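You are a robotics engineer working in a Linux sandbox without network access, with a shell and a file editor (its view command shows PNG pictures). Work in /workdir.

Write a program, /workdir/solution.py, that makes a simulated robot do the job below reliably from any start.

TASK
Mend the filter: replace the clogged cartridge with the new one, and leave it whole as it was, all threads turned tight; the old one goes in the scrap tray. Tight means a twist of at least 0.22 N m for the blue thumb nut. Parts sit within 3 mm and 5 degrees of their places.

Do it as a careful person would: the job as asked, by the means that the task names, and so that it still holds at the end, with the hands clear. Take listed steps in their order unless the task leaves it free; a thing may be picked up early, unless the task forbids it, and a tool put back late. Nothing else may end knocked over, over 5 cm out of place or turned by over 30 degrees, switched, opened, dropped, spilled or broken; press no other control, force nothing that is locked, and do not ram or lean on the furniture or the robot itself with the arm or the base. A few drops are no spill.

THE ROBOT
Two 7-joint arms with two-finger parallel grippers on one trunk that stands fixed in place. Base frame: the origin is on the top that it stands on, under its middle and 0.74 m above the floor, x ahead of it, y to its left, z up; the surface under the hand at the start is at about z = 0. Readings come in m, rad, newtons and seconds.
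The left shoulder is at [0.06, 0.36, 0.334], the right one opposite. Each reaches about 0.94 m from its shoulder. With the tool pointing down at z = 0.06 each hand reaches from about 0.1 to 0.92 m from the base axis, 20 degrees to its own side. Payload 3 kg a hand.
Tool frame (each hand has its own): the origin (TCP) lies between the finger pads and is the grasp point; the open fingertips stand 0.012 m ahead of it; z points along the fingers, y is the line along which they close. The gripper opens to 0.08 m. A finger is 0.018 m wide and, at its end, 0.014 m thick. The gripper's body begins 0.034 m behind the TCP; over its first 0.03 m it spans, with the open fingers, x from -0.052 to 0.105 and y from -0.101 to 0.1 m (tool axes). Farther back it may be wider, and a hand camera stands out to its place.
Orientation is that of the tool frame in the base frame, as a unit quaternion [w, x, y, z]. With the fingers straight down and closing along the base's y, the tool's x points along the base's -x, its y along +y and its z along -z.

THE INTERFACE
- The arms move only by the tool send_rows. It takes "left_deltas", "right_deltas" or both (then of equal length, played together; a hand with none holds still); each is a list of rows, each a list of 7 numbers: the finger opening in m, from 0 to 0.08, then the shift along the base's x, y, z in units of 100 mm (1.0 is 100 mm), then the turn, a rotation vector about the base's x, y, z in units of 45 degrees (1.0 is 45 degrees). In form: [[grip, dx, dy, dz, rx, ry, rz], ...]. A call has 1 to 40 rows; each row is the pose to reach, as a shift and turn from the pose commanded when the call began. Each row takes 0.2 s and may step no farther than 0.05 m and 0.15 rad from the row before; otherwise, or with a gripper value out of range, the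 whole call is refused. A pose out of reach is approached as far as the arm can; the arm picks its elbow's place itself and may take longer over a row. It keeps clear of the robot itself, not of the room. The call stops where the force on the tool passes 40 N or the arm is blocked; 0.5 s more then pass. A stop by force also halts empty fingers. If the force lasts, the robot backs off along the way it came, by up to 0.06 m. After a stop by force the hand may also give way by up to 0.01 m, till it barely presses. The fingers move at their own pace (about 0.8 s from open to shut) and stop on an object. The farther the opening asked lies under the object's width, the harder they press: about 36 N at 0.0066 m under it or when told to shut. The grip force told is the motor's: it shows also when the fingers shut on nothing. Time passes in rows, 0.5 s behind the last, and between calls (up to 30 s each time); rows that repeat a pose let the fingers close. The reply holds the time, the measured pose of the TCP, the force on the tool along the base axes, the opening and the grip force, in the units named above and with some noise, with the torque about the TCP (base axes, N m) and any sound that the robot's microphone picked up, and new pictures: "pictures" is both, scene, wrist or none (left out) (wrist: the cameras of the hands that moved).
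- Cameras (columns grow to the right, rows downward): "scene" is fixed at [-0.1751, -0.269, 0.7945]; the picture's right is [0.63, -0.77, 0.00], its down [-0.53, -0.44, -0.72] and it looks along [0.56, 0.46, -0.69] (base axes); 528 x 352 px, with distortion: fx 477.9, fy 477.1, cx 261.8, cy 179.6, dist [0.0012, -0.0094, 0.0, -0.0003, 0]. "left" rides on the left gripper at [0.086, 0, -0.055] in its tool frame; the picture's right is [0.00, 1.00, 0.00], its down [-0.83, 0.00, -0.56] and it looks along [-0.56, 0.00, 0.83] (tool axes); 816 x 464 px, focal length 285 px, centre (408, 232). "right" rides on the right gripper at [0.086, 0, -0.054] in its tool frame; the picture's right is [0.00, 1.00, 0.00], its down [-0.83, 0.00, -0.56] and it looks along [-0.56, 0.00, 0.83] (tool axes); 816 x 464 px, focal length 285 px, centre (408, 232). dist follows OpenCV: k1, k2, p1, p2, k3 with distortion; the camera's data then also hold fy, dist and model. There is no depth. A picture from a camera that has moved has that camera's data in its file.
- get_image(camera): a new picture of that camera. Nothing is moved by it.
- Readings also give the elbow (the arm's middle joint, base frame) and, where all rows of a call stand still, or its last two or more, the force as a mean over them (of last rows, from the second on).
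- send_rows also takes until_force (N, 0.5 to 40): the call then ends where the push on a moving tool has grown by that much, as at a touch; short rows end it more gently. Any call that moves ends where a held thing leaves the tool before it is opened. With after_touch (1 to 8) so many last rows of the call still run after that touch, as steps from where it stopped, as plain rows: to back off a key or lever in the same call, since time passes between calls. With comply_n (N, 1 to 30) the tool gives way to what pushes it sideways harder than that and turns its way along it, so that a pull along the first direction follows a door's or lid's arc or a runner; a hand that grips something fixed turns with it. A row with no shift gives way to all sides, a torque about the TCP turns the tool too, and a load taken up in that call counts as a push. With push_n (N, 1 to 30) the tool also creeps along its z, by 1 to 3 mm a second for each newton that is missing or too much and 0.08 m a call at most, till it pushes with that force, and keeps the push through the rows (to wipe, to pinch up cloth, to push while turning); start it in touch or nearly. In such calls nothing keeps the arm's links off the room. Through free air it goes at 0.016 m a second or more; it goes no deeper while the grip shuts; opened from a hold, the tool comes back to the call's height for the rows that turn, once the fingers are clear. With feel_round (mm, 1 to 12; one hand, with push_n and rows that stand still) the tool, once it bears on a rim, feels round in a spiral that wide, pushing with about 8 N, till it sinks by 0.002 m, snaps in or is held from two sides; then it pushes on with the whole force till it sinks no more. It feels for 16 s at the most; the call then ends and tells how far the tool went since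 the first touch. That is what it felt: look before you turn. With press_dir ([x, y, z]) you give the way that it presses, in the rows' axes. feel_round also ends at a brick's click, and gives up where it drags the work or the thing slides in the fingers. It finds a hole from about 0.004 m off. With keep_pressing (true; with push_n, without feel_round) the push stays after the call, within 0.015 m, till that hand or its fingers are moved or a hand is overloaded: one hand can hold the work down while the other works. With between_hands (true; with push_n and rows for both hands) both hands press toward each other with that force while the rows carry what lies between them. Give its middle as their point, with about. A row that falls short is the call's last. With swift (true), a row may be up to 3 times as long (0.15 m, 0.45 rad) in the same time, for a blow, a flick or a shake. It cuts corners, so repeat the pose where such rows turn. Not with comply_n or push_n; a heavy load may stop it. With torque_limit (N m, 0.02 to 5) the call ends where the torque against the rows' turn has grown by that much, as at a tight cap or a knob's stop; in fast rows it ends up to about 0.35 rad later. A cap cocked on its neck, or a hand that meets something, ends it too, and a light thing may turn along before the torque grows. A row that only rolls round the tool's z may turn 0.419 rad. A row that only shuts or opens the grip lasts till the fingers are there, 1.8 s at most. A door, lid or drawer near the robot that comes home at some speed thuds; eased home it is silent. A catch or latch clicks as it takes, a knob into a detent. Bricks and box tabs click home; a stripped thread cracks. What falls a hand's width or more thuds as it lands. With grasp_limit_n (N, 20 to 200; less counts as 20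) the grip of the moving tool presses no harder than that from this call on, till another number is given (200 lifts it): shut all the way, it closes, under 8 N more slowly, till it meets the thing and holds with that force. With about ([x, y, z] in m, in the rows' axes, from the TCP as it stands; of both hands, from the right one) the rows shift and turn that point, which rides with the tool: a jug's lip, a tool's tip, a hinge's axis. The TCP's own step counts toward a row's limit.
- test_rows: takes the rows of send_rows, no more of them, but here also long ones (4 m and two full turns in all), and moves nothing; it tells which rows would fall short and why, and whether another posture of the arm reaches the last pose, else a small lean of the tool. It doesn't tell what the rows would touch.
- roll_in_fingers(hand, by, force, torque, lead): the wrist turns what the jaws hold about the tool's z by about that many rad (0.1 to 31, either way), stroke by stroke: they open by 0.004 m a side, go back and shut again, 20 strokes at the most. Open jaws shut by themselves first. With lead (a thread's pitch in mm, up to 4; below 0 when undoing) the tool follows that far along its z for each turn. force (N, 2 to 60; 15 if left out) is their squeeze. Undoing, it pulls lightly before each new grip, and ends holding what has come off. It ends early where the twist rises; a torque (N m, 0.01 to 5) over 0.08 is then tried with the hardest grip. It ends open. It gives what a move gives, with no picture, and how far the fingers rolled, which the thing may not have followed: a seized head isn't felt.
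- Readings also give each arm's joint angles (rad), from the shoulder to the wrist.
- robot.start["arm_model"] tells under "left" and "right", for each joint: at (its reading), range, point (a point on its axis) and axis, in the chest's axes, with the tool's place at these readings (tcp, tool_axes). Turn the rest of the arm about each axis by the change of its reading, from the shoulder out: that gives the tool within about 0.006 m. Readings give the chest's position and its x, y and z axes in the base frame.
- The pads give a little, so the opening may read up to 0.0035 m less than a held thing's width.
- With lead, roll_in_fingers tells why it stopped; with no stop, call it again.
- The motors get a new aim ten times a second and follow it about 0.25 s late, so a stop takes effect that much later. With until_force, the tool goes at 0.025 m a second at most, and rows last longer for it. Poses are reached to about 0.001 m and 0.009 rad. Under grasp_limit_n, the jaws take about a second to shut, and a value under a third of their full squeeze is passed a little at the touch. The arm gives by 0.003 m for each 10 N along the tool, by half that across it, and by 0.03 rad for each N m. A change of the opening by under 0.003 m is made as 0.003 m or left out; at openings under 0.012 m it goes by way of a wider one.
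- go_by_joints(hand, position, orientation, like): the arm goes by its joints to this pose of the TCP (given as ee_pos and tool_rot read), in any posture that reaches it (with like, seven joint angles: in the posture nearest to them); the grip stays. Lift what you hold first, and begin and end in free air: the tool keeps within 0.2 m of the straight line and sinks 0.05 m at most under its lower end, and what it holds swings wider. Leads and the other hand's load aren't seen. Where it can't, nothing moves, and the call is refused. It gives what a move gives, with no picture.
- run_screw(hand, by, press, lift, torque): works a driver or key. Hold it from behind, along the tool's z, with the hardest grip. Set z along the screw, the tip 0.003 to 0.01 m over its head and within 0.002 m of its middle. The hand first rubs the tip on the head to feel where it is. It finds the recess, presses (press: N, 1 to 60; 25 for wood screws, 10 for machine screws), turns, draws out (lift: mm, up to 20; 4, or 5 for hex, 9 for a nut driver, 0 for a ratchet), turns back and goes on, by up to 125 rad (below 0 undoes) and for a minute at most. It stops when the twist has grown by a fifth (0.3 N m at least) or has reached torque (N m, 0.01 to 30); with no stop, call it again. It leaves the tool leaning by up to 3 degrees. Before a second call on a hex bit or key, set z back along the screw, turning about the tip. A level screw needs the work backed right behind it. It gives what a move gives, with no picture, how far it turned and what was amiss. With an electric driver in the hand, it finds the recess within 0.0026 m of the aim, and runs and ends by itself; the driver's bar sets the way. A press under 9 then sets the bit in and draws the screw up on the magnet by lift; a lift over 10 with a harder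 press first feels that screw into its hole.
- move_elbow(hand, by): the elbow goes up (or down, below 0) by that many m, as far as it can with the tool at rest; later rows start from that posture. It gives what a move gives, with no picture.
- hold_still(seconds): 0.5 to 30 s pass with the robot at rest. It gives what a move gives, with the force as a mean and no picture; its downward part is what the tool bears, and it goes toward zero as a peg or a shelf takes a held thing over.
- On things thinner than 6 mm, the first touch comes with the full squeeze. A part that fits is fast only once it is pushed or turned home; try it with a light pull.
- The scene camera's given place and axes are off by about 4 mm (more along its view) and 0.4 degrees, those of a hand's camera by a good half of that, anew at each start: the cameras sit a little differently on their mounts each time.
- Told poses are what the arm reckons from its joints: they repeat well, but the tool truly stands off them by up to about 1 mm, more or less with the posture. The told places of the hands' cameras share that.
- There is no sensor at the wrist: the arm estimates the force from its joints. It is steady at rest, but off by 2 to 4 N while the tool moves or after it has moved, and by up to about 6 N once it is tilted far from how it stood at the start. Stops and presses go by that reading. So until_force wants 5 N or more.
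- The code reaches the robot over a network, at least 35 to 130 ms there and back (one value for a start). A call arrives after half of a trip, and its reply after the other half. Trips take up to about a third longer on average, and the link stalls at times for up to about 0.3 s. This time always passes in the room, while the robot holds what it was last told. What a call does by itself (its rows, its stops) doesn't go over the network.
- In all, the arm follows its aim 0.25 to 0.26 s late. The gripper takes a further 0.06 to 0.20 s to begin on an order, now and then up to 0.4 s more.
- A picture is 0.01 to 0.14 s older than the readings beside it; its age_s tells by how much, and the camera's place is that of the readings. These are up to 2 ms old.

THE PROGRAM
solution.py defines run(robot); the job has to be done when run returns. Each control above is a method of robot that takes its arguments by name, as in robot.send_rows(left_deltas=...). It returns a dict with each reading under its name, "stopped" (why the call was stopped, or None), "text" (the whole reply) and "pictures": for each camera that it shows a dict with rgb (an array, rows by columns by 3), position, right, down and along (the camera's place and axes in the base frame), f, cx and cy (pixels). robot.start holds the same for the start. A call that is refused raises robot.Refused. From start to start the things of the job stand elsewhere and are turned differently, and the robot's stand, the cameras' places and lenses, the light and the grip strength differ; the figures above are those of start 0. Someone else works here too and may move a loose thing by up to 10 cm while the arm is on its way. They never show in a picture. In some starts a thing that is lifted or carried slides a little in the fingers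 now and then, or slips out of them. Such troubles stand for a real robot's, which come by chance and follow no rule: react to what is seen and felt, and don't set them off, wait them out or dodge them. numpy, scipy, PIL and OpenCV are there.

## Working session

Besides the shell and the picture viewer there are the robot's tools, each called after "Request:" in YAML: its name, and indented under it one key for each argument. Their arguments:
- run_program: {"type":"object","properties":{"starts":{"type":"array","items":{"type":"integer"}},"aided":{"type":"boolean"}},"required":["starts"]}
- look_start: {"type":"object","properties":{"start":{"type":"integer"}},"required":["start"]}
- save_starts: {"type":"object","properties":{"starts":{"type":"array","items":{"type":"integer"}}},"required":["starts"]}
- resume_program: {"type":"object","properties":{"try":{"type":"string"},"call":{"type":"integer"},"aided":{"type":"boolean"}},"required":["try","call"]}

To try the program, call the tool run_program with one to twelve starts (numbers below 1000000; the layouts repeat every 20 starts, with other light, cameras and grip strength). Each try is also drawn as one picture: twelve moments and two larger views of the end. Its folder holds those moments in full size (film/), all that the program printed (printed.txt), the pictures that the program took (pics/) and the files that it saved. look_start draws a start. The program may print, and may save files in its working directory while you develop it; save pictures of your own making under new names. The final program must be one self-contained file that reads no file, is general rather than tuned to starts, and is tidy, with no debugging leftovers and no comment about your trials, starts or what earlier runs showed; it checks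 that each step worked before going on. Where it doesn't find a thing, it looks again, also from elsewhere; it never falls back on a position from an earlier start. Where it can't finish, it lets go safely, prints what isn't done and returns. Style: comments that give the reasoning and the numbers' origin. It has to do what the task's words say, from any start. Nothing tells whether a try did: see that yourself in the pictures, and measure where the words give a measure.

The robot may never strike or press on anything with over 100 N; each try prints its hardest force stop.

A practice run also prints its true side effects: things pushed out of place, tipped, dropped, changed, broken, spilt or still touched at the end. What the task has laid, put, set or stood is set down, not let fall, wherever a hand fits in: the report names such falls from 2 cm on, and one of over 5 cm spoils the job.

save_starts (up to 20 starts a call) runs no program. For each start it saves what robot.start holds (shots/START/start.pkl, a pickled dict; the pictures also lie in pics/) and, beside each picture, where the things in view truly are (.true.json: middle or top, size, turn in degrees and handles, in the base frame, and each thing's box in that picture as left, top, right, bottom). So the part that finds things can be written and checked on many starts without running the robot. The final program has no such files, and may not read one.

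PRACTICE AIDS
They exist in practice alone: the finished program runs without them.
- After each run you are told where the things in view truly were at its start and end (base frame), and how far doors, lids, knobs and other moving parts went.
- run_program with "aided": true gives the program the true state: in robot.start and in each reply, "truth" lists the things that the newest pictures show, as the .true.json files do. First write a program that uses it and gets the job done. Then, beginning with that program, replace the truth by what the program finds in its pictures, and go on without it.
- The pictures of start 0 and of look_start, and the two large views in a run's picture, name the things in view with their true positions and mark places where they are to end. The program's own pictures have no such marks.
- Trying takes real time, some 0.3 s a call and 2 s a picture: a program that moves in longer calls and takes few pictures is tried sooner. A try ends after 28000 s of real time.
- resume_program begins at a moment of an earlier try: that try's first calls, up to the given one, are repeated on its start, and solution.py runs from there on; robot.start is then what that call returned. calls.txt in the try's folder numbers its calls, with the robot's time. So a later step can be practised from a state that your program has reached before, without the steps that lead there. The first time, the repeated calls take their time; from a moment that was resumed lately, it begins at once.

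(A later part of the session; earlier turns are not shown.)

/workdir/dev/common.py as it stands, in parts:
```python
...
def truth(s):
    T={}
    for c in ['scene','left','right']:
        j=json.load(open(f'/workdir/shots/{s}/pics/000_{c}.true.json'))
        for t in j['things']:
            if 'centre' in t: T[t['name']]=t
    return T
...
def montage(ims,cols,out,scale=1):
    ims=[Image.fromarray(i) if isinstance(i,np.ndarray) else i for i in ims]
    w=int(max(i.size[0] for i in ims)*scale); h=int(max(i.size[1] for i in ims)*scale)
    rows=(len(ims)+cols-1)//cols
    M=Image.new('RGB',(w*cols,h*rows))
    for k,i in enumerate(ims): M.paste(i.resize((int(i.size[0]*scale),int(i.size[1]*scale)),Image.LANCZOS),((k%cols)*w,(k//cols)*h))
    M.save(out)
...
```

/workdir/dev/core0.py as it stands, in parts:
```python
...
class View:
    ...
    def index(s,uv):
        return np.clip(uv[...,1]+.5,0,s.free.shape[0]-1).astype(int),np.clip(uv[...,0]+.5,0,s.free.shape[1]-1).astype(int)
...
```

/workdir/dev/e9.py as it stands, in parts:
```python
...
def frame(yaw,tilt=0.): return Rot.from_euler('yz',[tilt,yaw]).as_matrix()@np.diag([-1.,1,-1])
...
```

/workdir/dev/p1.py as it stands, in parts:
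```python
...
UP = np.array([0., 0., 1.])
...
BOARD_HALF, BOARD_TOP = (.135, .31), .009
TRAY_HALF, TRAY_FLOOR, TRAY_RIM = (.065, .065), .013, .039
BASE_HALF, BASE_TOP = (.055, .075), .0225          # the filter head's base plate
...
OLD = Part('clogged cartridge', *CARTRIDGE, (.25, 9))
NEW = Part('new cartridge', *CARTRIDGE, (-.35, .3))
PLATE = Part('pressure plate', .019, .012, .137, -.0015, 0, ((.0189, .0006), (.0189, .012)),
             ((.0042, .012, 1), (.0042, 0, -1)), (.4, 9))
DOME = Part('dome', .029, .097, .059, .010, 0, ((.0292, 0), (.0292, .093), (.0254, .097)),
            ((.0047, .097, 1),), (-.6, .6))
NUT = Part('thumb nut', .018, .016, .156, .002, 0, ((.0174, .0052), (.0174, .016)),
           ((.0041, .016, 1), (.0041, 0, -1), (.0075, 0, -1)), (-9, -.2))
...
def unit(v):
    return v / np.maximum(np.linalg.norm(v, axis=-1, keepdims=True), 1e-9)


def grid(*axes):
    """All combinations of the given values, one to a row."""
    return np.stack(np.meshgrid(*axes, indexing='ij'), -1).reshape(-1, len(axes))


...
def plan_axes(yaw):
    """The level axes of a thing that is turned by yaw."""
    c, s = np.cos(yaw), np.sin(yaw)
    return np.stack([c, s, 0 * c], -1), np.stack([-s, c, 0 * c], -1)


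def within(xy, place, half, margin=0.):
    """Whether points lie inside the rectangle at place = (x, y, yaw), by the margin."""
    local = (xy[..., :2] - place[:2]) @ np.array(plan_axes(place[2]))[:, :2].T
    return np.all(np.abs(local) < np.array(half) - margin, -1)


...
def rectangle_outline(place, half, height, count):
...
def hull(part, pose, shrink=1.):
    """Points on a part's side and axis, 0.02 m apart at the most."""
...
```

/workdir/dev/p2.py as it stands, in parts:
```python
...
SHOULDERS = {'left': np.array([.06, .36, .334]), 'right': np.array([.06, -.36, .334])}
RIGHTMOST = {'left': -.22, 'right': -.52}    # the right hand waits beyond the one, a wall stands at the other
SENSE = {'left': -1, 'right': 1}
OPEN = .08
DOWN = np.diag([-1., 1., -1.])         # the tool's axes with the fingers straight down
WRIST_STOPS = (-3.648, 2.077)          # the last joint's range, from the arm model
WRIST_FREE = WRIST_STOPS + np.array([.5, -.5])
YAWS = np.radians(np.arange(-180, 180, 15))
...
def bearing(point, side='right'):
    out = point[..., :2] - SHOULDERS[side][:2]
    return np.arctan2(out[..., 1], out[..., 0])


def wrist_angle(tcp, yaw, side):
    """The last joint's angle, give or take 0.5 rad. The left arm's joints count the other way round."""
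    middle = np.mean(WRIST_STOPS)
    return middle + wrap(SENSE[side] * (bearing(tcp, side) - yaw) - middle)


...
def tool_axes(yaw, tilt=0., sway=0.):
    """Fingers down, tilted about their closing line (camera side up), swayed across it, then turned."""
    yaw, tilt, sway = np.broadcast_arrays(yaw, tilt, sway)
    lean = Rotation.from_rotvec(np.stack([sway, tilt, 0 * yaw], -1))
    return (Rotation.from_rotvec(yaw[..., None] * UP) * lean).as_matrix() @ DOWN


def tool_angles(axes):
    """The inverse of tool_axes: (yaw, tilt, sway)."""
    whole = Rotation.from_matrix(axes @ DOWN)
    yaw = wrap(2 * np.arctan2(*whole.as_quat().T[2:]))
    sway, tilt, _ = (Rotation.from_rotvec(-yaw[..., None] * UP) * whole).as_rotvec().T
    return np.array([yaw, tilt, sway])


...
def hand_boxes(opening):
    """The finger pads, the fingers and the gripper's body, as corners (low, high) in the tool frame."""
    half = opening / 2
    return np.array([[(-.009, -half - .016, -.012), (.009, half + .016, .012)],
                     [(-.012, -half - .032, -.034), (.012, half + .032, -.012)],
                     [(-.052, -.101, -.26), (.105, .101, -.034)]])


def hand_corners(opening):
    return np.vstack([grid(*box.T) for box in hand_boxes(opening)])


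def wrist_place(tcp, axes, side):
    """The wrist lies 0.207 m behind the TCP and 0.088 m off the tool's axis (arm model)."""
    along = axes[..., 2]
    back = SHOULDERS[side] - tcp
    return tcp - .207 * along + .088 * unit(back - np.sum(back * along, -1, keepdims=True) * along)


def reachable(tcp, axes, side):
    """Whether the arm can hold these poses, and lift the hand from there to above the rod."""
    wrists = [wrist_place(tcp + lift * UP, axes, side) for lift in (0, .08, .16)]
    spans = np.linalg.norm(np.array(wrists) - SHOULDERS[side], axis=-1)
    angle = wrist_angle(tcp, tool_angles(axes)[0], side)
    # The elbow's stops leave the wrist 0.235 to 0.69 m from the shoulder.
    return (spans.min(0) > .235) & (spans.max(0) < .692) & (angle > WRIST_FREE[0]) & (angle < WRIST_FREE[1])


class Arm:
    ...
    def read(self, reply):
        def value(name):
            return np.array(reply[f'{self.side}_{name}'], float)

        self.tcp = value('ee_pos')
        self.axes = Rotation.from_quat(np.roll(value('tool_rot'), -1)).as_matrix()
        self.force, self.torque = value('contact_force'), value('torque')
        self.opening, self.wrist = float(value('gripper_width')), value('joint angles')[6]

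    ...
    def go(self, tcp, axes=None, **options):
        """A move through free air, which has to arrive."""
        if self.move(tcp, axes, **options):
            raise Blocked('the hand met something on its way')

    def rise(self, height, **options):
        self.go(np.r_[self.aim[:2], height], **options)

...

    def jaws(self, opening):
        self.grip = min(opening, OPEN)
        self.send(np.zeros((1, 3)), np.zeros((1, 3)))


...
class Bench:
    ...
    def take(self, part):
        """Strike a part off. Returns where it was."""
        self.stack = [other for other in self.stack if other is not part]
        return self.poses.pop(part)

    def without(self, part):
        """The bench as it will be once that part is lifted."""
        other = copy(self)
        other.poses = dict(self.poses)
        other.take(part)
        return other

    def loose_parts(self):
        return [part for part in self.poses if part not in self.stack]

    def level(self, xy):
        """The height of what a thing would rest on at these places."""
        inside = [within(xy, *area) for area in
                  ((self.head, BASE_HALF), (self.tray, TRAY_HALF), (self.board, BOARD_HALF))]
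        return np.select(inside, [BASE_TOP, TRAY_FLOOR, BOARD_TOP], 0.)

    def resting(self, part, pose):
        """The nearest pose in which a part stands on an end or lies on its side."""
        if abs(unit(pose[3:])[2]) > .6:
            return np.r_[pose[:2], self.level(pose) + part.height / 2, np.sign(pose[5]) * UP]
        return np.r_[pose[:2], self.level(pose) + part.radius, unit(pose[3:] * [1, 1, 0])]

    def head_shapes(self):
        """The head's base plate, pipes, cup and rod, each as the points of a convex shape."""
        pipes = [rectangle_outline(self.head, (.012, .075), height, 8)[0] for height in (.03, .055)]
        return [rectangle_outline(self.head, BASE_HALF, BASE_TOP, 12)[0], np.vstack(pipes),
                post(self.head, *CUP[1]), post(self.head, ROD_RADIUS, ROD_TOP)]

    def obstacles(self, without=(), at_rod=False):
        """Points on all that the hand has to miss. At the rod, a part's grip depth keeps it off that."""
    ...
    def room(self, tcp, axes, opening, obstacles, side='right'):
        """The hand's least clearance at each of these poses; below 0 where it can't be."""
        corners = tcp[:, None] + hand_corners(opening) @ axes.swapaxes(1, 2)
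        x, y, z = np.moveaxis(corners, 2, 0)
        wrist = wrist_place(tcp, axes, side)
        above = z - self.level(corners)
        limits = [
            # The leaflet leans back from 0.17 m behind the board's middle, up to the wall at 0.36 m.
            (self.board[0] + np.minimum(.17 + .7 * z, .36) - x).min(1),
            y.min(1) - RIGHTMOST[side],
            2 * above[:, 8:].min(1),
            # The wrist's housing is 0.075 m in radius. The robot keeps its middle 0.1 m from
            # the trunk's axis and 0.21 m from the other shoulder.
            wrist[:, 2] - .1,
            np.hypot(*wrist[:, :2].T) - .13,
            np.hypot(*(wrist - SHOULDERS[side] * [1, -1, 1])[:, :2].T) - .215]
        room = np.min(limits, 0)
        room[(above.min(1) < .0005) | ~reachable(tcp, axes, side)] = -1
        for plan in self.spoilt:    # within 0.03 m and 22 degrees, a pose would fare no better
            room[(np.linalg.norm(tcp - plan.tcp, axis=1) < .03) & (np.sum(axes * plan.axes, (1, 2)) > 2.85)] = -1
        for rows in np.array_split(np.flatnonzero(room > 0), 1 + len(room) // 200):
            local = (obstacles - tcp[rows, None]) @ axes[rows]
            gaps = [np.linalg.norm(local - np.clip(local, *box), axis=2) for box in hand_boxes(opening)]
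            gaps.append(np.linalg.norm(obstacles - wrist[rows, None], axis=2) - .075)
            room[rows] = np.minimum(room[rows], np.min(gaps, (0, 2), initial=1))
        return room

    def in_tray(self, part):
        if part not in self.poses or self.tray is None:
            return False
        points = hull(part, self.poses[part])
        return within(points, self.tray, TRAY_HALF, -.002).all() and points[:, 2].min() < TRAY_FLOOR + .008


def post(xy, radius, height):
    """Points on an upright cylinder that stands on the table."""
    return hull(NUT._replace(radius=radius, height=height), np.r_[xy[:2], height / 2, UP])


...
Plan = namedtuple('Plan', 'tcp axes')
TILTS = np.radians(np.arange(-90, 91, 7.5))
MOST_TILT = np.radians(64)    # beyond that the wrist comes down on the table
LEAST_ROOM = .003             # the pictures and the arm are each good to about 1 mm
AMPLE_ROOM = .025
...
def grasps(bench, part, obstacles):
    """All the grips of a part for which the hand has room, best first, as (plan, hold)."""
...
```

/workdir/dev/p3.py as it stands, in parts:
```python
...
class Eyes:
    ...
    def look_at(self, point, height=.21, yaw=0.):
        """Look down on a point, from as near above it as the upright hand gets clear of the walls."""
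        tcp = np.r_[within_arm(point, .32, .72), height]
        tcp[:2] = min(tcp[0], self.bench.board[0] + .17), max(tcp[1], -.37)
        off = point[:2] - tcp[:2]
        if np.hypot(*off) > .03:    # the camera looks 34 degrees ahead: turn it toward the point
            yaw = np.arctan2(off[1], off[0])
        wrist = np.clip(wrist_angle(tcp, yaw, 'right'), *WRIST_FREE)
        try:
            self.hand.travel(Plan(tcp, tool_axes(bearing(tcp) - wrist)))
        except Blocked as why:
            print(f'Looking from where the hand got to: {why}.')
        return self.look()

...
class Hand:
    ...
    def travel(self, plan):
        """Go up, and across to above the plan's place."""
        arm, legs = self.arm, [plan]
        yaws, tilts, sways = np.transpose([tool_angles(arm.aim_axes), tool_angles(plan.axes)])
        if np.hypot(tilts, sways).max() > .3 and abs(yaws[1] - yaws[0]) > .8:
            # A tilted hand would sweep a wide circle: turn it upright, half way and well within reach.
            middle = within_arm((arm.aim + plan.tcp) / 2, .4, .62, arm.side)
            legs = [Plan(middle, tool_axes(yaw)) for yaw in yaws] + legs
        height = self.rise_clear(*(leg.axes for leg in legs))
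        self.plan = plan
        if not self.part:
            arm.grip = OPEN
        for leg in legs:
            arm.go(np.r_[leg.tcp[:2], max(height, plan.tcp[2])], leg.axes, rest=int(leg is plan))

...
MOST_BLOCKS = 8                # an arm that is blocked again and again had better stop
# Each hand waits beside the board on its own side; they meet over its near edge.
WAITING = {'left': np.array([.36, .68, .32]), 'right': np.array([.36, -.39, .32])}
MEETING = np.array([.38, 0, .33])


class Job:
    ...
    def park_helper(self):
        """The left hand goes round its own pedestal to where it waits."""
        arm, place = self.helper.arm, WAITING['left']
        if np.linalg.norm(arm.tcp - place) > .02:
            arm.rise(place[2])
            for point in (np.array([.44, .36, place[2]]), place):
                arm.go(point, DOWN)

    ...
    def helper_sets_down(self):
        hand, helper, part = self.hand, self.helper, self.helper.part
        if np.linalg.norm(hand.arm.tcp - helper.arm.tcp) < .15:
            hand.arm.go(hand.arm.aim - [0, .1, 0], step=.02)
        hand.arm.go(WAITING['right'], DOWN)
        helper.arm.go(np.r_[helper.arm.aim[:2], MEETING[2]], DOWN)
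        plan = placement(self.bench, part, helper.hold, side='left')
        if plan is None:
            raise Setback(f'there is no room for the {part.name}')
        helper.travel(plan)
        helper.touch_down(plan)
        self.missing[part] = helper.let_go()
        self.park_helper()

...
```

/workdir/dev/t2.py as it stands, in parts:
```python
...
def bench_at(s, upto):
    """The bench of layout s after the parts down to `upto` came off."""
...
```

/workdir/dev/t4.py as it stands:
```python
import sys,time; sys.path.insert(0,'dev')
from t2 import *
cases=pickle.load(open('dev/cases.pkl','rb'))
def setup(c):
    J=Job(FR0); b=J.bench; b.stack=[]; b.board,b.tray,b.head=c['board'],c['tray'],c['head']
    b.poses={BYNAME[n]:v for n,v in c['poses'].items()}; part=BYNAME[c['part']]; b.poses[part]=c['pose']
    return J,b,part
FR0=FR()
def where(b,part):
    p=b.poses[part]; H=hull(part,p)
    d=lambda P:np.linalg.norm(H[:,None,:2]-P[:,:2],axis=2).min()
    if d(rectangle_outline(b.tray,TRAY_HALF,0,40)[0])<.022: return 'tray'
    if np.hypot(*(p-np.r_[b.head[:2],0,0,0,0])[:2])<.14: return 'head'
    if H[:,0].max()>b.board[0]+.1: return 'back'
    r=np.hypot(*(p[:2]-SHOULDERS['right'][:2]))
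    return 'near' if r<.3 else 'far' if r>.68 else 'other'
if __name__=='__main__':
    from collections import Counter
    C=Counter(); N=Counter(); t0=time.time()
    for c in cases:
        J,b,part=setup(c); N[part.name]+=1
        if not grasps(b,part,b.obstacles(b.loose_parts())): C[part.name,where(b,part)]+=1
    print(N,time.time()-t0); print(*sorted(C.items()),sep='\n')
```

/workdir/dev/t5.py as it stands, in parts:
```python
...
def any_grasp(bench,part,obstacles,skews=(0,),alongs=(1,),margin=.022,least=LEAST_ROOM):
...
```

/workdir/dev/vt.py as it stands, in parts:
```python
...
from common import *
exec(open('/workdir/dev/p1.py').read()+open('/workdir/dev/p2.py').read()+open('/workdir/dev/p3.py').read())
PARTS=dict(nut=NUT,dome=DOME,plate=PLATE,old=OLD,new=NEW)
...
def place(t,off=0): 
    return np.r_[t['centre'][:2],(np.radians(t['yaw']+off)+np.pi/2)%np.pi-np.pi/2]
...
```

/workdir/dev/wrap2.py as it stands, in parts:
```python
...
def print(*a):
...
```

```bash
cd /workdir; python - <<'E'
import re
p=open('dev/p2.py').read()
p=p.replace('''RIGHTMOST = {'left': -.22, 'right': -.52}    # the right hand waits beyond the one, a wall stands at the other
''','')
p=p.replace('''    wrists = [wrist_place(tcp + lift * UP, axes, side) for lift in (0, .08, .16)]
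    spans = np.linalg.norm(np.array(wrists) - SHOULDERS[side], axis=-1)
    angle = wrist_angle(tcp, tool_angles(axes)[0], side)
    # The elbow's stops leave the wrist 0.235 to 0.69 m from the shoulder.
    return (spans.min(0) > .235) & (spans.max(0) < .692) & (angle > WRIST_FREE[0]) & (angle < WRIST_FREE[1])
''','''    out = np.array([wrist_place(tcp + lift * UP, axes, side) for lift in (0, .08, .16)]) - SHOULDERS[side]
    span, ahead, along = np.linalg.norm(out, axis=-1), unit(out * [1, 1, 0]), axes[..., 2]
    # With the elbow up, the upper arm (0.327 m) and the forearm (0.393 m, cranked by 0.21 rad) give its dip.
    dip = np.arccos(np.clip((span ** 2 + .393 ** 2 - .327 ** 2) / (2 * span * .393), -1, 1))
    dip += .21 - np.arcsin(out[..., 2] / span)
    bend = -np.sin(dip) * np.sum(along * ahead, -1) - np.cos(dip) * along[..., 2]
    aside = np.sum(along * np.cross(UP, ahead), -1)
    angle = wrist_angle(tcp, tool_angles(axes)[0], side) - SENSE[side] * np.arctan2(aside, np.maximum(bend, .05))
    # The elbow's stops leave the wrist 0.235 to 0.69 m from the shoulder. To bend the wrist
    # backward, or to turn it to its stop, the arm would swing its elbow wide.
    return np.all((span > .235) & (span < .692) & (bend > -.15) & (angle > WRIST_FREE[0]) & (angle < WRIST_FREE[1]), 0)
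''')
p=p.replace('''        self.force, self.torque = value('contact_force'), value('torque')
''','''        self.force, self.torque, self.elbow = value('contact_force'), value('torque'), value('elbow')
''')
p=p.replace('''    def jaws(self, opening):
''','''    def tuck_elbow(self):
        """Long turns of the wrist leave the elbow hanging out sideways, toward the wall. Raise it again."""
        aside = (self.elbow - SHOULDERS[self.side]) @ plan_axes(bearing(self.tcp, self.side))[1]
        if abs(aside) > .08:
            with suppress(self.robot.Refused):
                self.read(self.robot.move_elbow(hand=self.side, by=.3))

    def jaws(self, opening):
''')
p=p.replace('''    def level(self, xy):
''','''    def rightmost(self):
        """The least y for the right TCP. A wall stands 0.75 m from the board's middle, and the elbow needs room."""
        return max(-.37, self.board[1] - .5)

    def leaflet(self, height):
        """The leaflet's x: it leans back from 0.17 m behind the board's middle, up to the wall at 0.36 m."""
        return self.board[0] + np.minimum(.17 + .7 * height, .36)

    def level(self, xy):
''')
p=p.replace('''            # The leaflet leans back from 0.17 m behind the board's middle, up to the wall at 0.36 m.
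            (self.board[0] + np.minimum(.17 + .7 * z, .36) - x).min(1),
            y.min(1) - RIGHTMOST[side],
''','''            (self.leaflet(z) - x).min(1),
            y.min(1) - self.rightmost() + .15 * SENSE[side],    # the left hand stays off the waiting right one
''')
p=p.replace('''            wrist[:, 2] - .1,
''','''            wrist[:, 2] - .1,
            self.leaflet(wrist[:, 2] - .075) - wrist[:, 0] - .075,
''')
p+='''

def drag_plan(bench, part):
    """How to draw a low part along, under the finger tips, to where most grips of it have room.
    Returns the plan at which the tips meet its top and the shift from there, or None."""
    pose, trial = bench.poses[part], bench.without(part)
    points, others = hull(part, pose), trial.obstacles()
    yaw, tilt = grid(YAWS, TILTS[np.abs(TILTS) < MOST_TILT]).T
    axes = tool_axes(yaw, tilt)
    tips = hand_corners(SHUT)[:8]
    tcp = np.r_[pose[:2], points[:, 2].max()] - axes[..., 2] * tips[:, 2].max()
    tcp += axes[..., 0] * tips[:, 0].max() * np.sign(tilt)[:, None]    # tilted tips meet it with their lower edge

    def gap(shift):
        return np.linalg.norm((points + shift)[:, None, :2] - others[:, :2], axis=2).min()

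    best, most = None, len(grasps(bench, part, others))
    for way in plan_axes(np.arctan2(pose[4], pose[3]) + np.arange(4) * np.pi / 2)[0]:    # along it and across it
        room = bench.room(tcp, axes, SHUT, others)
        for shift in np.arange(.015, .14, .015)[:, None] * way:
            room = np.minimum(room, bench.room(tcp + shift, axes, SHUT, others))
            trial.poses[part] = bench.resting(part, pose + np.r_[shift, 0, 0, 0])
            if room.max() < LEAST_ROOM or trial.poses[part][2] > pose[2] + .003 or gap(shift) < min(gap(0) - .002, .005):
                break
            if (count := len(grasps(trial, part, others))) > most:
                i = np.argmax(np.minimum(room, AMPLE_ROOM) - .002 * np.abs(yaw) - .01 * np.abs(tilt))
                best, most = (Plan(tcp[i], axes[i]), shift), count
    return best
'''
p=p.replace("OPEN = .08\n","OPEN, SHUT = .08, .004\n")
open('dev/p2.py','w').write(p)
p=open('dev/p3.py').read()
p=p.replace("max(tcp[1], -.37)","max(tcp[1], self.bench.rightmost())").replace("if np.hypot(*off) > .03:","if np.hypot(*off) > .05:")
p=p.replace('''        self.plan = plan
        if not self.part:
''','''        arm.tuck_elbow()
        self.plan = plan
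        if not self.part:
''')
p=p.replace('''# Each hand waits beside the board on its own side; they meet over its near edge.
WAITING = {'left': np.array([.36, .68, .32]), 'right': np.array([.36, -.39, .32])}
MEETING = np.array([.38, 0, .33])
''','''PARKED = np.array([.36, .68, .32])    # the left hand waits beside the board
MEETING = np.array([.38, 0, .33])     # the hands meet where both arms reach well
''')
p=p.replace('''        arm, place = self.helper.arm, WAITING['left']
        if np.linalg.norm(arm.tcp - place) > .02:
            arm.rise(place[2])
            for point in (np.array([.44, .36, place[2]]), place):
''','''        arm = self.helper.arm
        if np.linalg.norm(arm.tcp - PARKED) > .02:
            arm.rise(PARKED[2])
            for point in (np.array([.44, .36, PARKED[2]]), PARKED):
''')
p=p.replace("hand.arm.go(WAITING['right'], DOWN)","hand.arm.go(np.array([PARKED[0], self.bench.rightmost(), PARKED[2]]), DOWN)")
open('dev/p3.py','w').write(p)
E
cat > dev/t12.py <<'E'
import sys,time; sys.path.insert(0,'dev')
import vt
from t4 import *
from collections import Counter
def trial(name):
    C=Counter(); B=0; t0=time.time()
    for c in cases:
        J,b,part=setup(c)
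        if grasps(b,part,b.obstacles(b.loose_parts())): continue
        B+=1
        if not drag_plan(b,part): C[SHORT[part.name]+' '+where(b,part)]+=1
    print(name,sum(C.values()),'of',B,sorted(C.items()),round(time.time()-t0),flush=True)
if __name__=='__main__': trial('plain')
E
python - <<'E'
import sys; sys.path.insert(0,'/workdir/dev')
from vt import *
A=tool_axes(0.,.6); T=hand_corners(SHUT)[:8]; print(T[np.argmin(T@A[2])])
E
python dev/t12.py; python dev/t1.py
```

```text
[-0.009 -0.018  0.012]
plain 72 of 170 [('dome back', 11), ('dome head', 2), ('new back', 8), ('new head', 1), ('new near', 1), ('nut head', 3), ('nut near', 1), ('old back', 9), ('old far', 7), ('old head', 9), ('old other', 1), ('old tray', 15), ('plate back', 1), ('plate head', 3)] 58
0 [0.29 0.21] (0.23,0.07 30/0) 0/0(0.38,0.07 15/0) 0/0(0.23,-0.03 -15/0) 0/38(0.32,0.43 -60/38) | -30/38>0[28] 0/0>0[58] 15/0>0[54] 30/0>0[77] 2.0
1 [0.4  0.08] (0.27,0.08 0/0) 0/0(0.41,-0.09 0/0) 0/0(0.27,-0.03 0/0) 0/38(0.36,0.28 -15/38) | -45/38>0[56] 0/0>0[74] 0/0>0[69] 0/0>0[93] 2.0
2 [ 0.33 -0.08] (0.27,0.10 45/0) 0/0(0.35,0.08 0/0) 0/0(0.45,-0.11 -180/0) 0/38(0.36,0.22 15/38) | 0/38>0[47] -180/0>0[74] 0/0>0[69] 45/0>0[93] 1.8
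3 [0.41 0.19] (0.28,0.16 0/0) 0/0(0.42,0.05 0/0) 0/0(0.30,0.05 0/0) 0/38(0.37,0.40 -120/38) | -30/38>0[44] 0/0>0[74] 0/0>0[69] 0/0>0[93] 2.3
4 [0.31 0.07] (0.43,0.06 -180/0) 0/0(0.44,0.14 15/0) 0/0(0.45,-0.05 -15/0) 0/38(0.36,0.27 -45/38) | 0/38>0[50] -15/0>0[74] 15/0>0[69] -180/0>0[93] 1.9
5 [0.37 0.02] (0.33,-0.17 0/0) 0/0(0.28,0.09 0/0) 0/0(0.41,-0.10 105/0) 0/38(0.37,0.20 0/38) | 0/38>0[55] 105/0>0[63] -15/0>0[69] 0/0>0[93] 1.7
6 [0.39 0.  ] (0.27,-0.00 0/0) 0/0(0.40,-0.15 0/0) 0/0(0.28,-0.11 0/0) 0/38(0.35,0.21 0/38) | -30/38>0[54] 0/0>0[74] 0/0>0[69] 0/0>0[93] 1.7
7 [0.34 0.01] (0.28,-0.08 45/0) 0/0(0.46,0.08 -135/0) 0/0(0.36,-0.14 75/0) 0/38(0.37,0.20 -45/38) | 0/38>0[32] 60/0>0[74] -135/0>0[69] 45/0>0[93] 2.1
8 [0.37 0.02] (0.27,0.08 -15/0) 0/0(0.42,-0.13 0/0) 0/0(0.26,0.15 60/0) 0/38(0.35,0.28 0/38) | -75/38>0[34] 60/0>0[74] 0/0>0[69] -15/0>0[93] 1.8
9 [0.32 0.07] (0.28,-0.08 45/0) 0/0(0.45,0.16 15/0) 0/0(0.31,-0.15 -30/0) 0/38(0.36,0.28 -30/38) | 0/38>0[49] -30/0>0[74] 15/0>0[69] 45/0>0[93] 2.5
10 [0.33 0.05] (0.47,-0.04 -15/0) 0/0(0.29,-0.09 -15/0) 0/0(0.43,0.03 165/0) 0/38(0.37,0.27 0/38) | -15/38>0[56] 165/0>0[74] -15/0>0[69] -15/0>0[93] 2.0
11 [0.31 0.01] (0.43,-0.14 -45/0) 0/0(0.46,0.05 15/0) 0/0(0.31,-0.15 105/0) 0/38(0.37,0.20 15/38) | 0/38>0[56] 75/0>0[74] 15/0>0[69] -30/0>0[93] 2.0
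12 [ 0.38 -0.08] (0.27,0.01 -15/0) 0/0(0.45,0.06 0/0) 0/0(0.28,-0.11 15/0) 0/38(0.36,0.19 -30/38) | 0/38>0[32] 15/0>0[74] 0/0>0[69] -15/0>0[93] 1.5
13 [ 0.33 -0.11] (0.39,-0.31 15/0) 0/0(0.38,0.04 0/0) 0/0(0.27,0.03 -15/0) 0/38(0.35,0.18 30/38) | 0/38>0[34] -15/0>0[74] 0/0>0[69] 15/0>0[93] 1.7
14 [ 0.35 -0.02] (0.44,-0.09 165/0) 0/0(0.33,-0.18 0/0) 0/0(0.28,0.12 0/0) 0/38(0.37,0.22 0/38) | 0/38>0[56] 0/0>0[74] 0/0>0[69] 165/0>0[93] 1.6
15 [ 0.35 -0.06] (0.26,0.03 -15/0) 0/0(0.44,0.09 0/0) 0/0(0.26,0.11 45/0) 0/38(0.36,0.22 -45/38) | 0/38>0[38] 45/0>0[74] 0/0>0[69] -15/0>0[93] 1.5
16 [0.36 0.14] (0.23,0.13 -15/0) 0/0(0.24,0.05 0/0) 0/0(0.36,-0.10 135/0) 0/38(0.32,0.41 -45/38) | -15/38>0[56] 15/0>0[74] 0/0>0[69] -15/0>0[93] 2.1
17 [0.4  0.07] (0.28,0.07 0/0) 0/0(0.41,-0.08 0/0) 0/0(0.29,-0.05 0/0) 0/38(0.35,0.30 -15/38) | -15/38>0[49] 0/0>0[74] 0/0>0[69] 0/0>0[93] 2.4
18 [0.36 0.08] (0.26,-0.04 30/0) 0/0(0.41,-0.12 0/0) 0/0(0.28,-0.11 -30/0) 0/38(0.37,0.28 -15/38) | -60/38>0[56] -30/0>0[74] 0/0>0[69] 30/0>0[93] 2.0
19 [0.33 0.  ] (0.35,-0.20 0/0) 0/0(0.40,0.14 -15/0) 0/0(0.27,0.16 0/0) 0/38(0.36,0.28 -60/38) | 0/38>0[26] 0/0>0[74] -15/0>0[69] 0/0>0[93] 1.9
```

```bash
cd /workdir; cat > dev/t13.py <<'E'
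import sys,time; sys.path.insert(0,'dev')
from t4 import *
def picture(b,part,title,extra=None,k=520):
    im=Image.new('RGB',(260,260),'white'); d=ImageDraw.Draw(im); c=b.poses[part][:2]
    uv=lambda P:[(130-(p[1]-c[1])*k,130-(p[0]-c[0])*k) for p in np.atleast_2d(P)]
    def poly(P,col):
        H=cv2.convexHull(np.array(uv(P),np.float32))[:,0]; d.polygon([tuple(p) for p in H],outline=col)
    poly(rectangle_outline(b.board,BOARD_HALF,0,4)[0]*1,'orange') if 0 else None
    for pl,h,col in ((b.board,BOARD_HALF,'orange'),(b.tray,TRAY_HALF,'red'),(b.head,BASE_HALF,'gray')):
        u,v=plan_axes(pl[2]); poly([np.r_[pl[:2],0]+i*h[0]*u+j*h[1]*v for i in(-1,1) for j in(-1,1)],col)
    for s in b.head_shapes()[1:]: poly(s,'blue')
    for p,q in b.poses.items(): poly(hull(p,q),'green' if p is part else 'black')
    for s in SHOULDERS.values(): poly(post(s,.125,.02),'purple')
    d.line(uv(np.array([[b.board[0]+.17,-1],[b.board[0]+.17,1]])),fill='brown'); d.text((2,2),title,fill='black')
    return im
if __name__=='__main__':
    ims=[]
    for i,c in enumerate(cases):
        J,b,part=setup(c)
        if grasps(b,part,b.obstacles(b.loose_parts())) or drag_plan(b,part): continue
        ims.append(picture(b,part,f"{i} s{c['s']} {SHORT[part.name]} {c['pose'][:3].round(3)}"))
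    print(len(ims)); montage(ims[::2][:35],7,'dev/a.png')
E
python dev/t13.py
```

```text
72
```

View /workdir/dev/a.png

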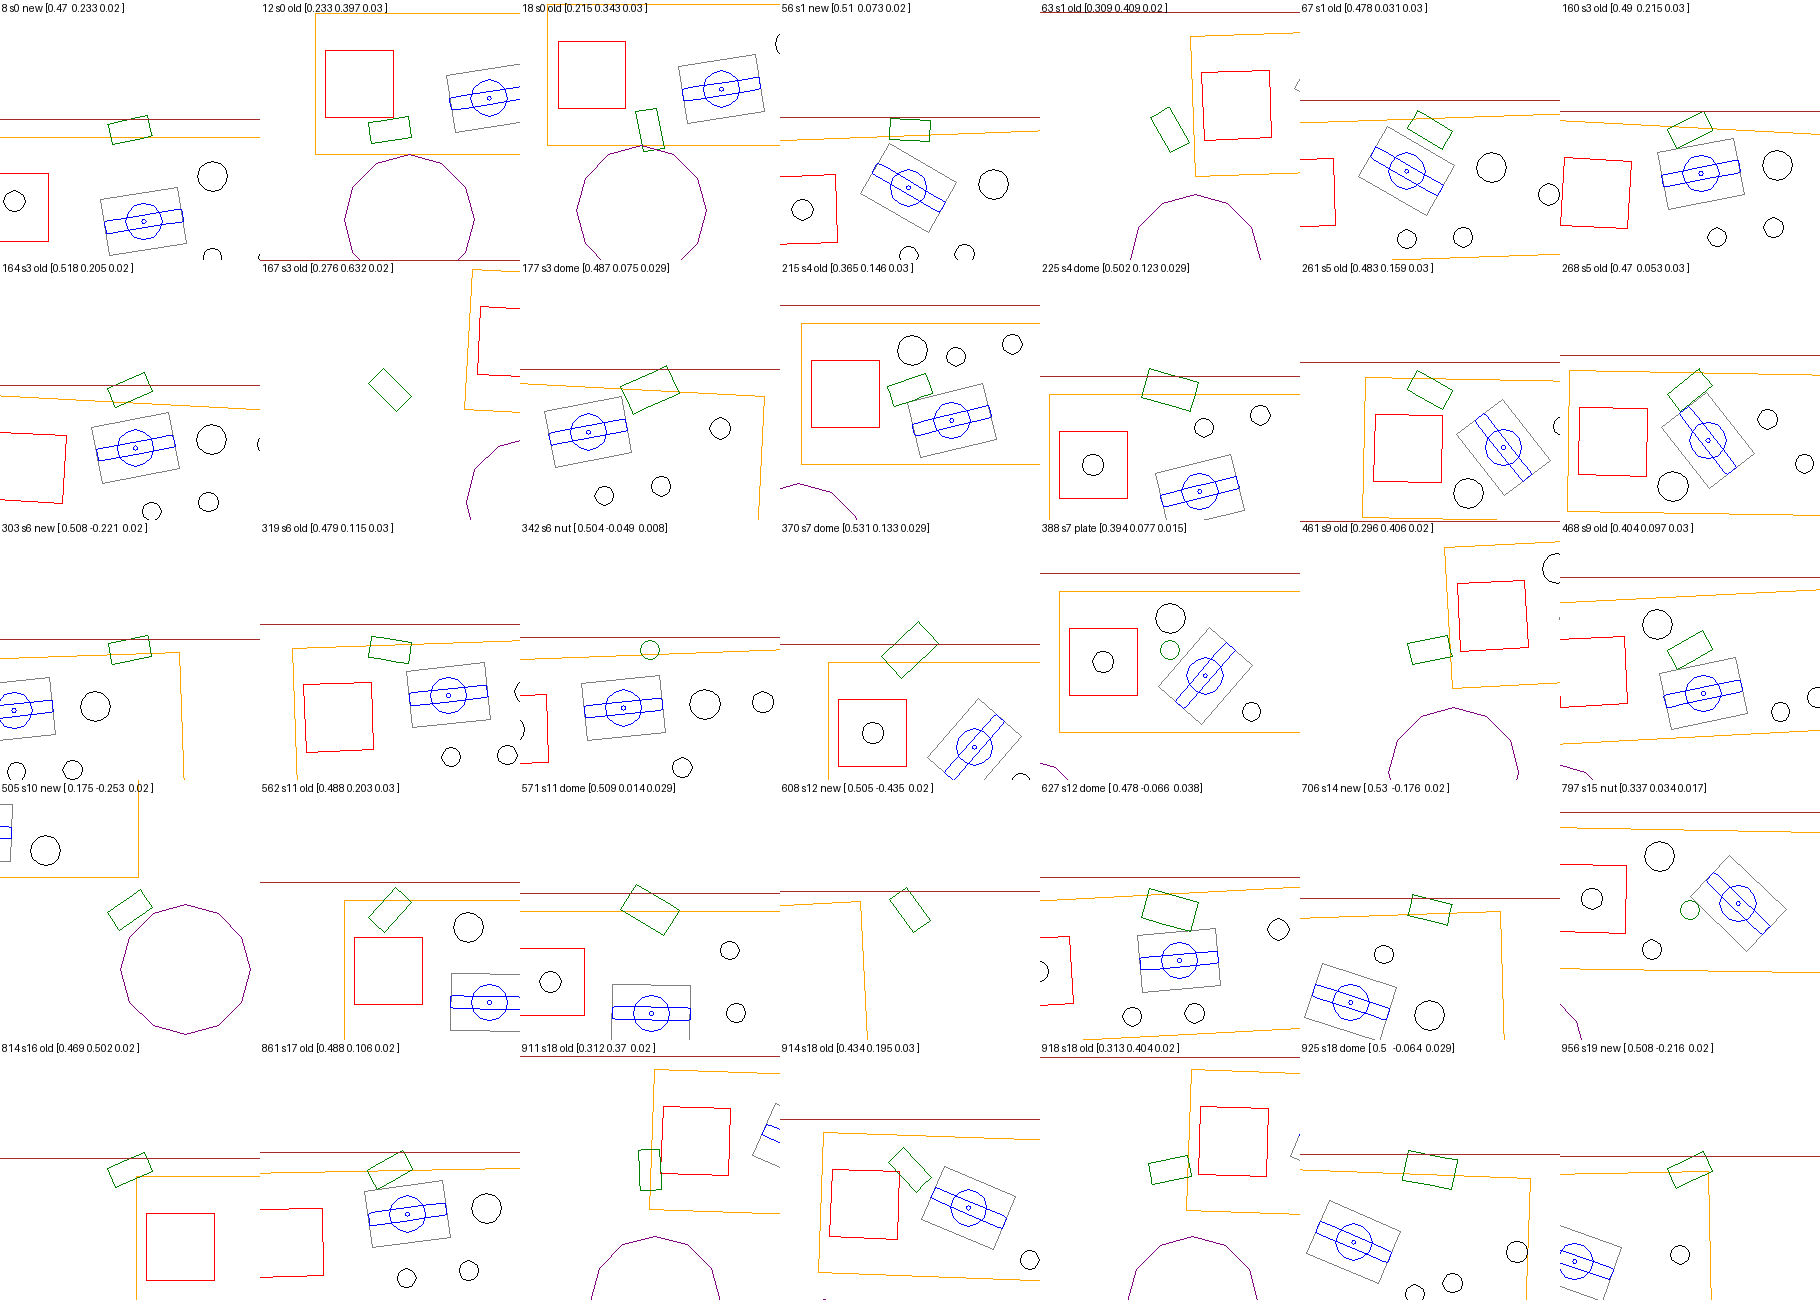

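```bash
cd /workdir; python - <<'E'
p=open('dev/p2.py').read()
a=p.index('    def leaflet(self, height):'); b=p.index('    def level(self, xy):')
p=p[:a]+'''    def farthest(self, y, z):
        """The x of the back wall, or of the leaflet, which leans toward it behind the board's right half."""
        return self.board[0] + np.where(y < self.board[1] + .04, np.minimum(.17 + .7 * z, .36), .36)

'''+p[b:]
p=p.replace("(self.leaflet(z) - x).min(1),","(self.farthest(y.reshape(len(y), -1, 8).min(2).repeat(8, 1), z) - x).min(1),")
p=p.replace("self.leaflet(wrist[:, 2] - .075) - wrist[:, 0] - .075,","self.farthest(*(wrist[:, 1:] - .075).T) - wrist[:, 0] - .075,")
a=p.index("    for way in plan_axes(np.arctan2(pose[4]"); b=p.index("            room = np.minimum(room, bench.room(tcp + shift")
p=p[:a]+'''    lies = abs(pose[5]) < .6
    for way in unit(pose[3:] * [[1, 1, 0], [-1, -1, 0]]) if lies else plan_axes(YAWS[::2])[0]:
        room = bench.room(tcp, axes, SHUT, others)
        for shift in np.arange(.015, .3 if lies else .1, .015)[:, None] * way:
'''+p[b:]
open('dev/p2.py','w').write(p)
E
cat > dev/t3.py <<'E'
# random landing poses for the planner (development only)
import sys,time; sys.path.insert(0,'dev')
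from t2 import *
def solid(b,part,s):
    P=[rectangle_outline(b.head,BASE_HALF,0,40)[0],rectangle_outline(b.tray,TRAY_HALF,0,40)[0]]
    P+=[hull(p,q) for p,q in b.poses.items() if p is not part and p not in b.stack]
    P+=[post(s_,.1,.02) for s_ in SHOULDERS.values()]
    L=truth(s).get('filter leaflet',dict(centre=[b.board[0]+.27,b.board[1]-.23]))['centre']
    P+=[np.column_stack([np.full(80,L[0]-.083),np.linspace(L[1]-.21,L[1]+.21,80),np.zeros(80)])]
    return np.vstack(P)[:,:2]
def overlaps(b,part,pose,S):
    if within(pose,b.head,BASE_HALF) or within(pose,b.tray,TRAY_HALF): return True
    d=S-pose[:2]
    if abs(pose[5])>.9: return np.hypot(*d.T).min()<part.radius
    a=pose[3:5]; n=np.array([-a[1],a[0]])
    return ((abs(d@a)<part.height/2)&(abs(d@n)<part.radius)).any()
def sample(J,part,src,rng,s):
    b=J.bench; S=solid(b,part,s)
    while True:
        xy=src(rng)+rng.normal(0,.04,2); a=rng.uniform(0,2*np.pi)
        flat=part.height<.05
        pose=np.r_[xy,0,0,0,1] if flat else np.r_[xy,0,np.cos(a),np.sin(a),0]
        if overlaps(b,part,pose,S) or pose[0]>b.board[0]+.16: continue
        n=np.array([-np.sin(a),np.cos(a)])
        for _ in range(int(rng.exponential(.02 if flat else .05)/.002)):
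            q=pose.copy(); q[:2]+=.002*n
            if overlaps(b,part,q,S): break
            pose=q
        if pose[0]<b.board[0]+.25: return b.resting(part,pose)
if __name__=='__main__':
    rng=np.random.default_rng(0); cases=[]
    for s in range(20):
        J=bench_at(s,4); b=J.bench
        for part in (NEW,OLD,DOME,PLATE,NUT):
            home=b.poses[part].copy(); keep=dict(b.poses)
            src=lambda r:home[:2]+(b.head[:2]-home[:2])*np.clip(r.uniform(-.5,1.5),0,1)
            for k in range(10):
                pose=sample(J,part,src,rng,s)
                cases.append(dict(s=s,part=part.name,pose=pose,board=b.board,tray=b.tray,head=b.head,poses={p.name:v for p,v in keep.items()}))
    pickle.dump(cases,open('dev/cases.pkl','wb')); print(len(cases))
E
python dev/t3.py
cat > dev/t14.py <<'E'
import sys,time; sys.path.insert(0,'dev')
import vt
from t4 import *
from t5 import any_grasp
from collections import Counter
bad=[]
for c in cases:
    J,b,part=setup(c)
    if not grasps(b,part,b.obstacles(b.loose_parts())): bad.append(c)
def trial(name,drag,**kw):
    C=Counter(); t0=time.time()
    for c in bad:
        J,b,part=setup(c)
        if any_grasp(b,part,b.obstacles(b.loose_parts()),**kw): continue
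        if drag:
            for p in b.loose_parts():
                if p is not part and not b.in_tray(p): b.take(p)
            if drag_plan(b,part): continue
        C[SHORT[part.name]+' '+where(b,part)]+=1
    print(name,sum(C.values()),'of',len(bad),sorted(C.items()),round(time.time()-t0),flush=True)
def slim(opening):
    half = opening / 2
    return np.array([[(-.009, -half - .016, -.012), (.009, half + .016, .012)],
                     [(-.012, -half - .032, -.034), (.012, half + .032, -.012)],
                     [(-.052, -.101, -.26), (.052, .101, -.034)],
                     [(0, -.03, -.26), (.105, .03, -.034)]])
for shape in (vt.hand_boxes,slim):
    vt.hand_boxes=shape
    trial('plain',0); trial('tight',0,margin=.008); trial('tight+mid',0,margin=.008,alongs=(1,0)); trial('drag',1); trial('tight+drag',1,margin=.008); trial('tight+mid+drag',1,margin=.008,alongs=(1,0))
E
python dev/t14.py
```

```text
Traceback (most recent call last):
  File "/workdir/dev/t3.py", line 33, in <module>
    J=bench_at(s,4); b=J.bench
  File "/workdir/dev/t2.py", line 11, in bench_at
    else: g,hold=J.choose_grasp(part,[J.can_set_down(part,UPRIGHT,part is OLD)])
                 ~~~~~~~~~~~~~~^^^^^^^^^^^^^^^^^^^^^^^^^^^^^^^^^^^^^^^^^^^^^^^^^
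  File "<string>", line 1176, in choose_grasp
  File "<string>", line 670, in grasps
  File "<string>", line 587, in room
ValueError: cannot reshape array of size 0 into shape (0,newaxis,8)
Traceback (most recent call last):
  File "/workdir/dev/t14.py", line 9, in <module>
    if not grasps(b,part,b.obstacles(b.loose_parts())): bad.append(c)
           ~~~~~~^^^^^^^^^^^^^^^^^^^^^^^^^^^^^^^^^^^^^
  File "<string>", line 670, in grasps
  File "<string>", line 587, in room
ValueError: cannot reshape array of size 0 into shape (0,newaxis,8)
```

```bash
cd /workdir; sed -i 's/(self.farthest(y.reshape(len(y), -1, 8).min(2).repeat(8, 1), z) - x).min(1),/(self.farthest(y.min(1, keepdims=True), z) - x).min(1),/' dev/p2.py; python dev/t3.py; python dev/t14.py
```

```text
1000
plain 131 of 131 [('dome back', 4), ('dome head', 2), ('dome tray', 4), ('new back', 11), ('new head', 2), ('new near', 5), ('nut head', 8), ('nut other', 1), ('old back', 9), ('old far', 3), ('old head', 22), ('old other', 5), ('old tray', 47), ('plate back', 1), ('plate head', 4), ('plate near', 1), ('plate other', 2)] 1
tight 113 of 131 [('dome back', 4), ('dome head', 2), ('dome tray', 4), ('new back', 10), ('new head', 2), ('new near', 3), ('nut head', 8), ('nut other', 1), ('old back', 8), ('old far', 2), ('old head', 15), ('old other', 5), ('old tray', 41), ('plate back', 1), ('plate head', 4), ('plate near', 1), ('plate other', 2)] 1
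tight+mid 99 of 131 [('dome back', 4), ('dome head', 2), ('dome tray', 3), ('new back', 9), ('new head', 2), ('new near', 2), ('nut head', 8), ('nut other', 1), ('old back', 7), ('old far', 1), ('old head', 11), ('old other', 5), ('old tray', 36), ('plate back', 1), ('plate head', 4), ('plate near', 1), ('plate other', 2)] 1
drag 46 of 131 [('dome back', 2), ('dome head', 1), ('new back', 8), ('new head', 1), ('nut head', 2), ('old back', 6), ('old far', 2), ('old head', 6), ('old other', 2), ('old tray', 16)] 36
tight+drag 43 of 131 [('dome back', 2), ('dome head', 1), ('new back', 8), ('new head', 1), ('nut head', 2), ('old back', 6), ('old far', 1), ('old head', 5), ('old other', 2), ('old tray', 15)] 31
tight+mid+drag 42 of 131 [('dome back', 2), ('dome head', 1), ('new back', 8), ('new head', 1), ('nut head', 2), ('old back', 6), ('old far', 1), ('old head', 4), ('old other', 2), ('old tray', 15)] 28
plain 114 of 131 [('dome back', 4), ('dome head', 1), ('dome tray', 3), ('new back', 11), ('new head', 2), ('new near', 4), ('nut head', 7), ('nut other', 1), ('old back', 8), ('old far', 2), ('old head', 18), ('old other', 5), ('old tray', 41), ('plate back', 1), ('plate head', 3), ('plate near', 1), ('plate other', 2)] 1
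tight 99 of 131 [('dome back', 4), ('dome head', 1), ('dome tray', 3), ('new back', 10), ('new head', 2), ('new near', 2), ('nut head', 7), ('nut other', 1), ('old back', 7), ('old far', 1), ('old head', 12), ('old other', 5), ('old tray', 37), ('plate back', 1), ('plate head', 3), ('plate near', 1), ('plate other', 2)] 1
tight+mid 86 of 131 [('dome back', 4), ('dome head', 1), ('dome tray', 3), ('new back', 9), ('new head', 1), ('new near', 2), ('nut head', 7), ('nut other', 1), ('old back', 5), ('old far', 1), ('old head', 8), ('old other', 5), ('old tray', 32), ('plate back', 1), ('plate head', 3), ('plate near', 1), ('plate other', 2)] 1
drag 36 of 131 [('dome back', 2), ('new back', 8), ('new head', 1), ('old back', 4), ('old far', 2), ('old head', 4), ('old other', 2), ('old tray', 13)] 43
tight+drag 34 of 131 [('dome back', 2), ('new back', 8), ('new head', 1), ('old back', 4), ('old far', 1), ('old head', 4), ('old other', 2), ('old tray', 12)] 38
tight+mid+drag 32 of 131 [('dome back', 2), ('new back', 8), ('old back', 4), ('old far', 1), ('old head', 3), ('old other', 2), ('old tray', 12)] 34
```

```bash
cd /workdir; python - <<'E'
p=open('dev/p2.py').read()
p=p.replace('''    """The finger pads, the fingers and the gripper's body, as corners (low, high) in the tool frame."""''','''    """The finger pads, the fingers, the gripper's body and the camera, as corners (low, high) in the tool frame."""''')
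p=p.replace('''                     [(-.052, -.101, -.26), (.105, .101, -.034)]])''','''                     [(-.052, -.101, -.26), (.052, .101, -.034)],
                     [(.052, -.03, -.26), (.105, .03, -.034)]])''')
open('dev/p2.py','w').write(p)
p=open('dev/t13.py').read()
p=p.replace("        if grasps(b,part,b.obstacles(b.loose_parts())) or drag_plan(b,part): continue\n","""        if grasps(b,part,b.obstacles(b.loose_parts())): continue
        for p in b.loose_parts():
            if p is not part and not b.in_tray(p): b.take(p)
        if drag_plan(b,part): continue
""").replace("ims[::2][:35]","ims[:35]")
open('dev/t13.py','w').write(p)
E
python dev/t13.py; ls runs/029_start3/film; python - <<'E'
import sys; sys.path.insert(0,'/workdir/dev')
from common import *
fs=sorted(glob.glob('/workdir/runs/029_start3/film/*'))
montage([Image.open(f) for f in fs[4:10]],3,'/workdir/dev/b.png')
E
```

```text
36
00_0s.png
01_6s.png
02_15s.png
03_27s.png
04_33s.png
05_41s.png
06_51s.png
07_57s.png
08_65s.png
09_80s.png
10_85s.png
11_85s.png
```

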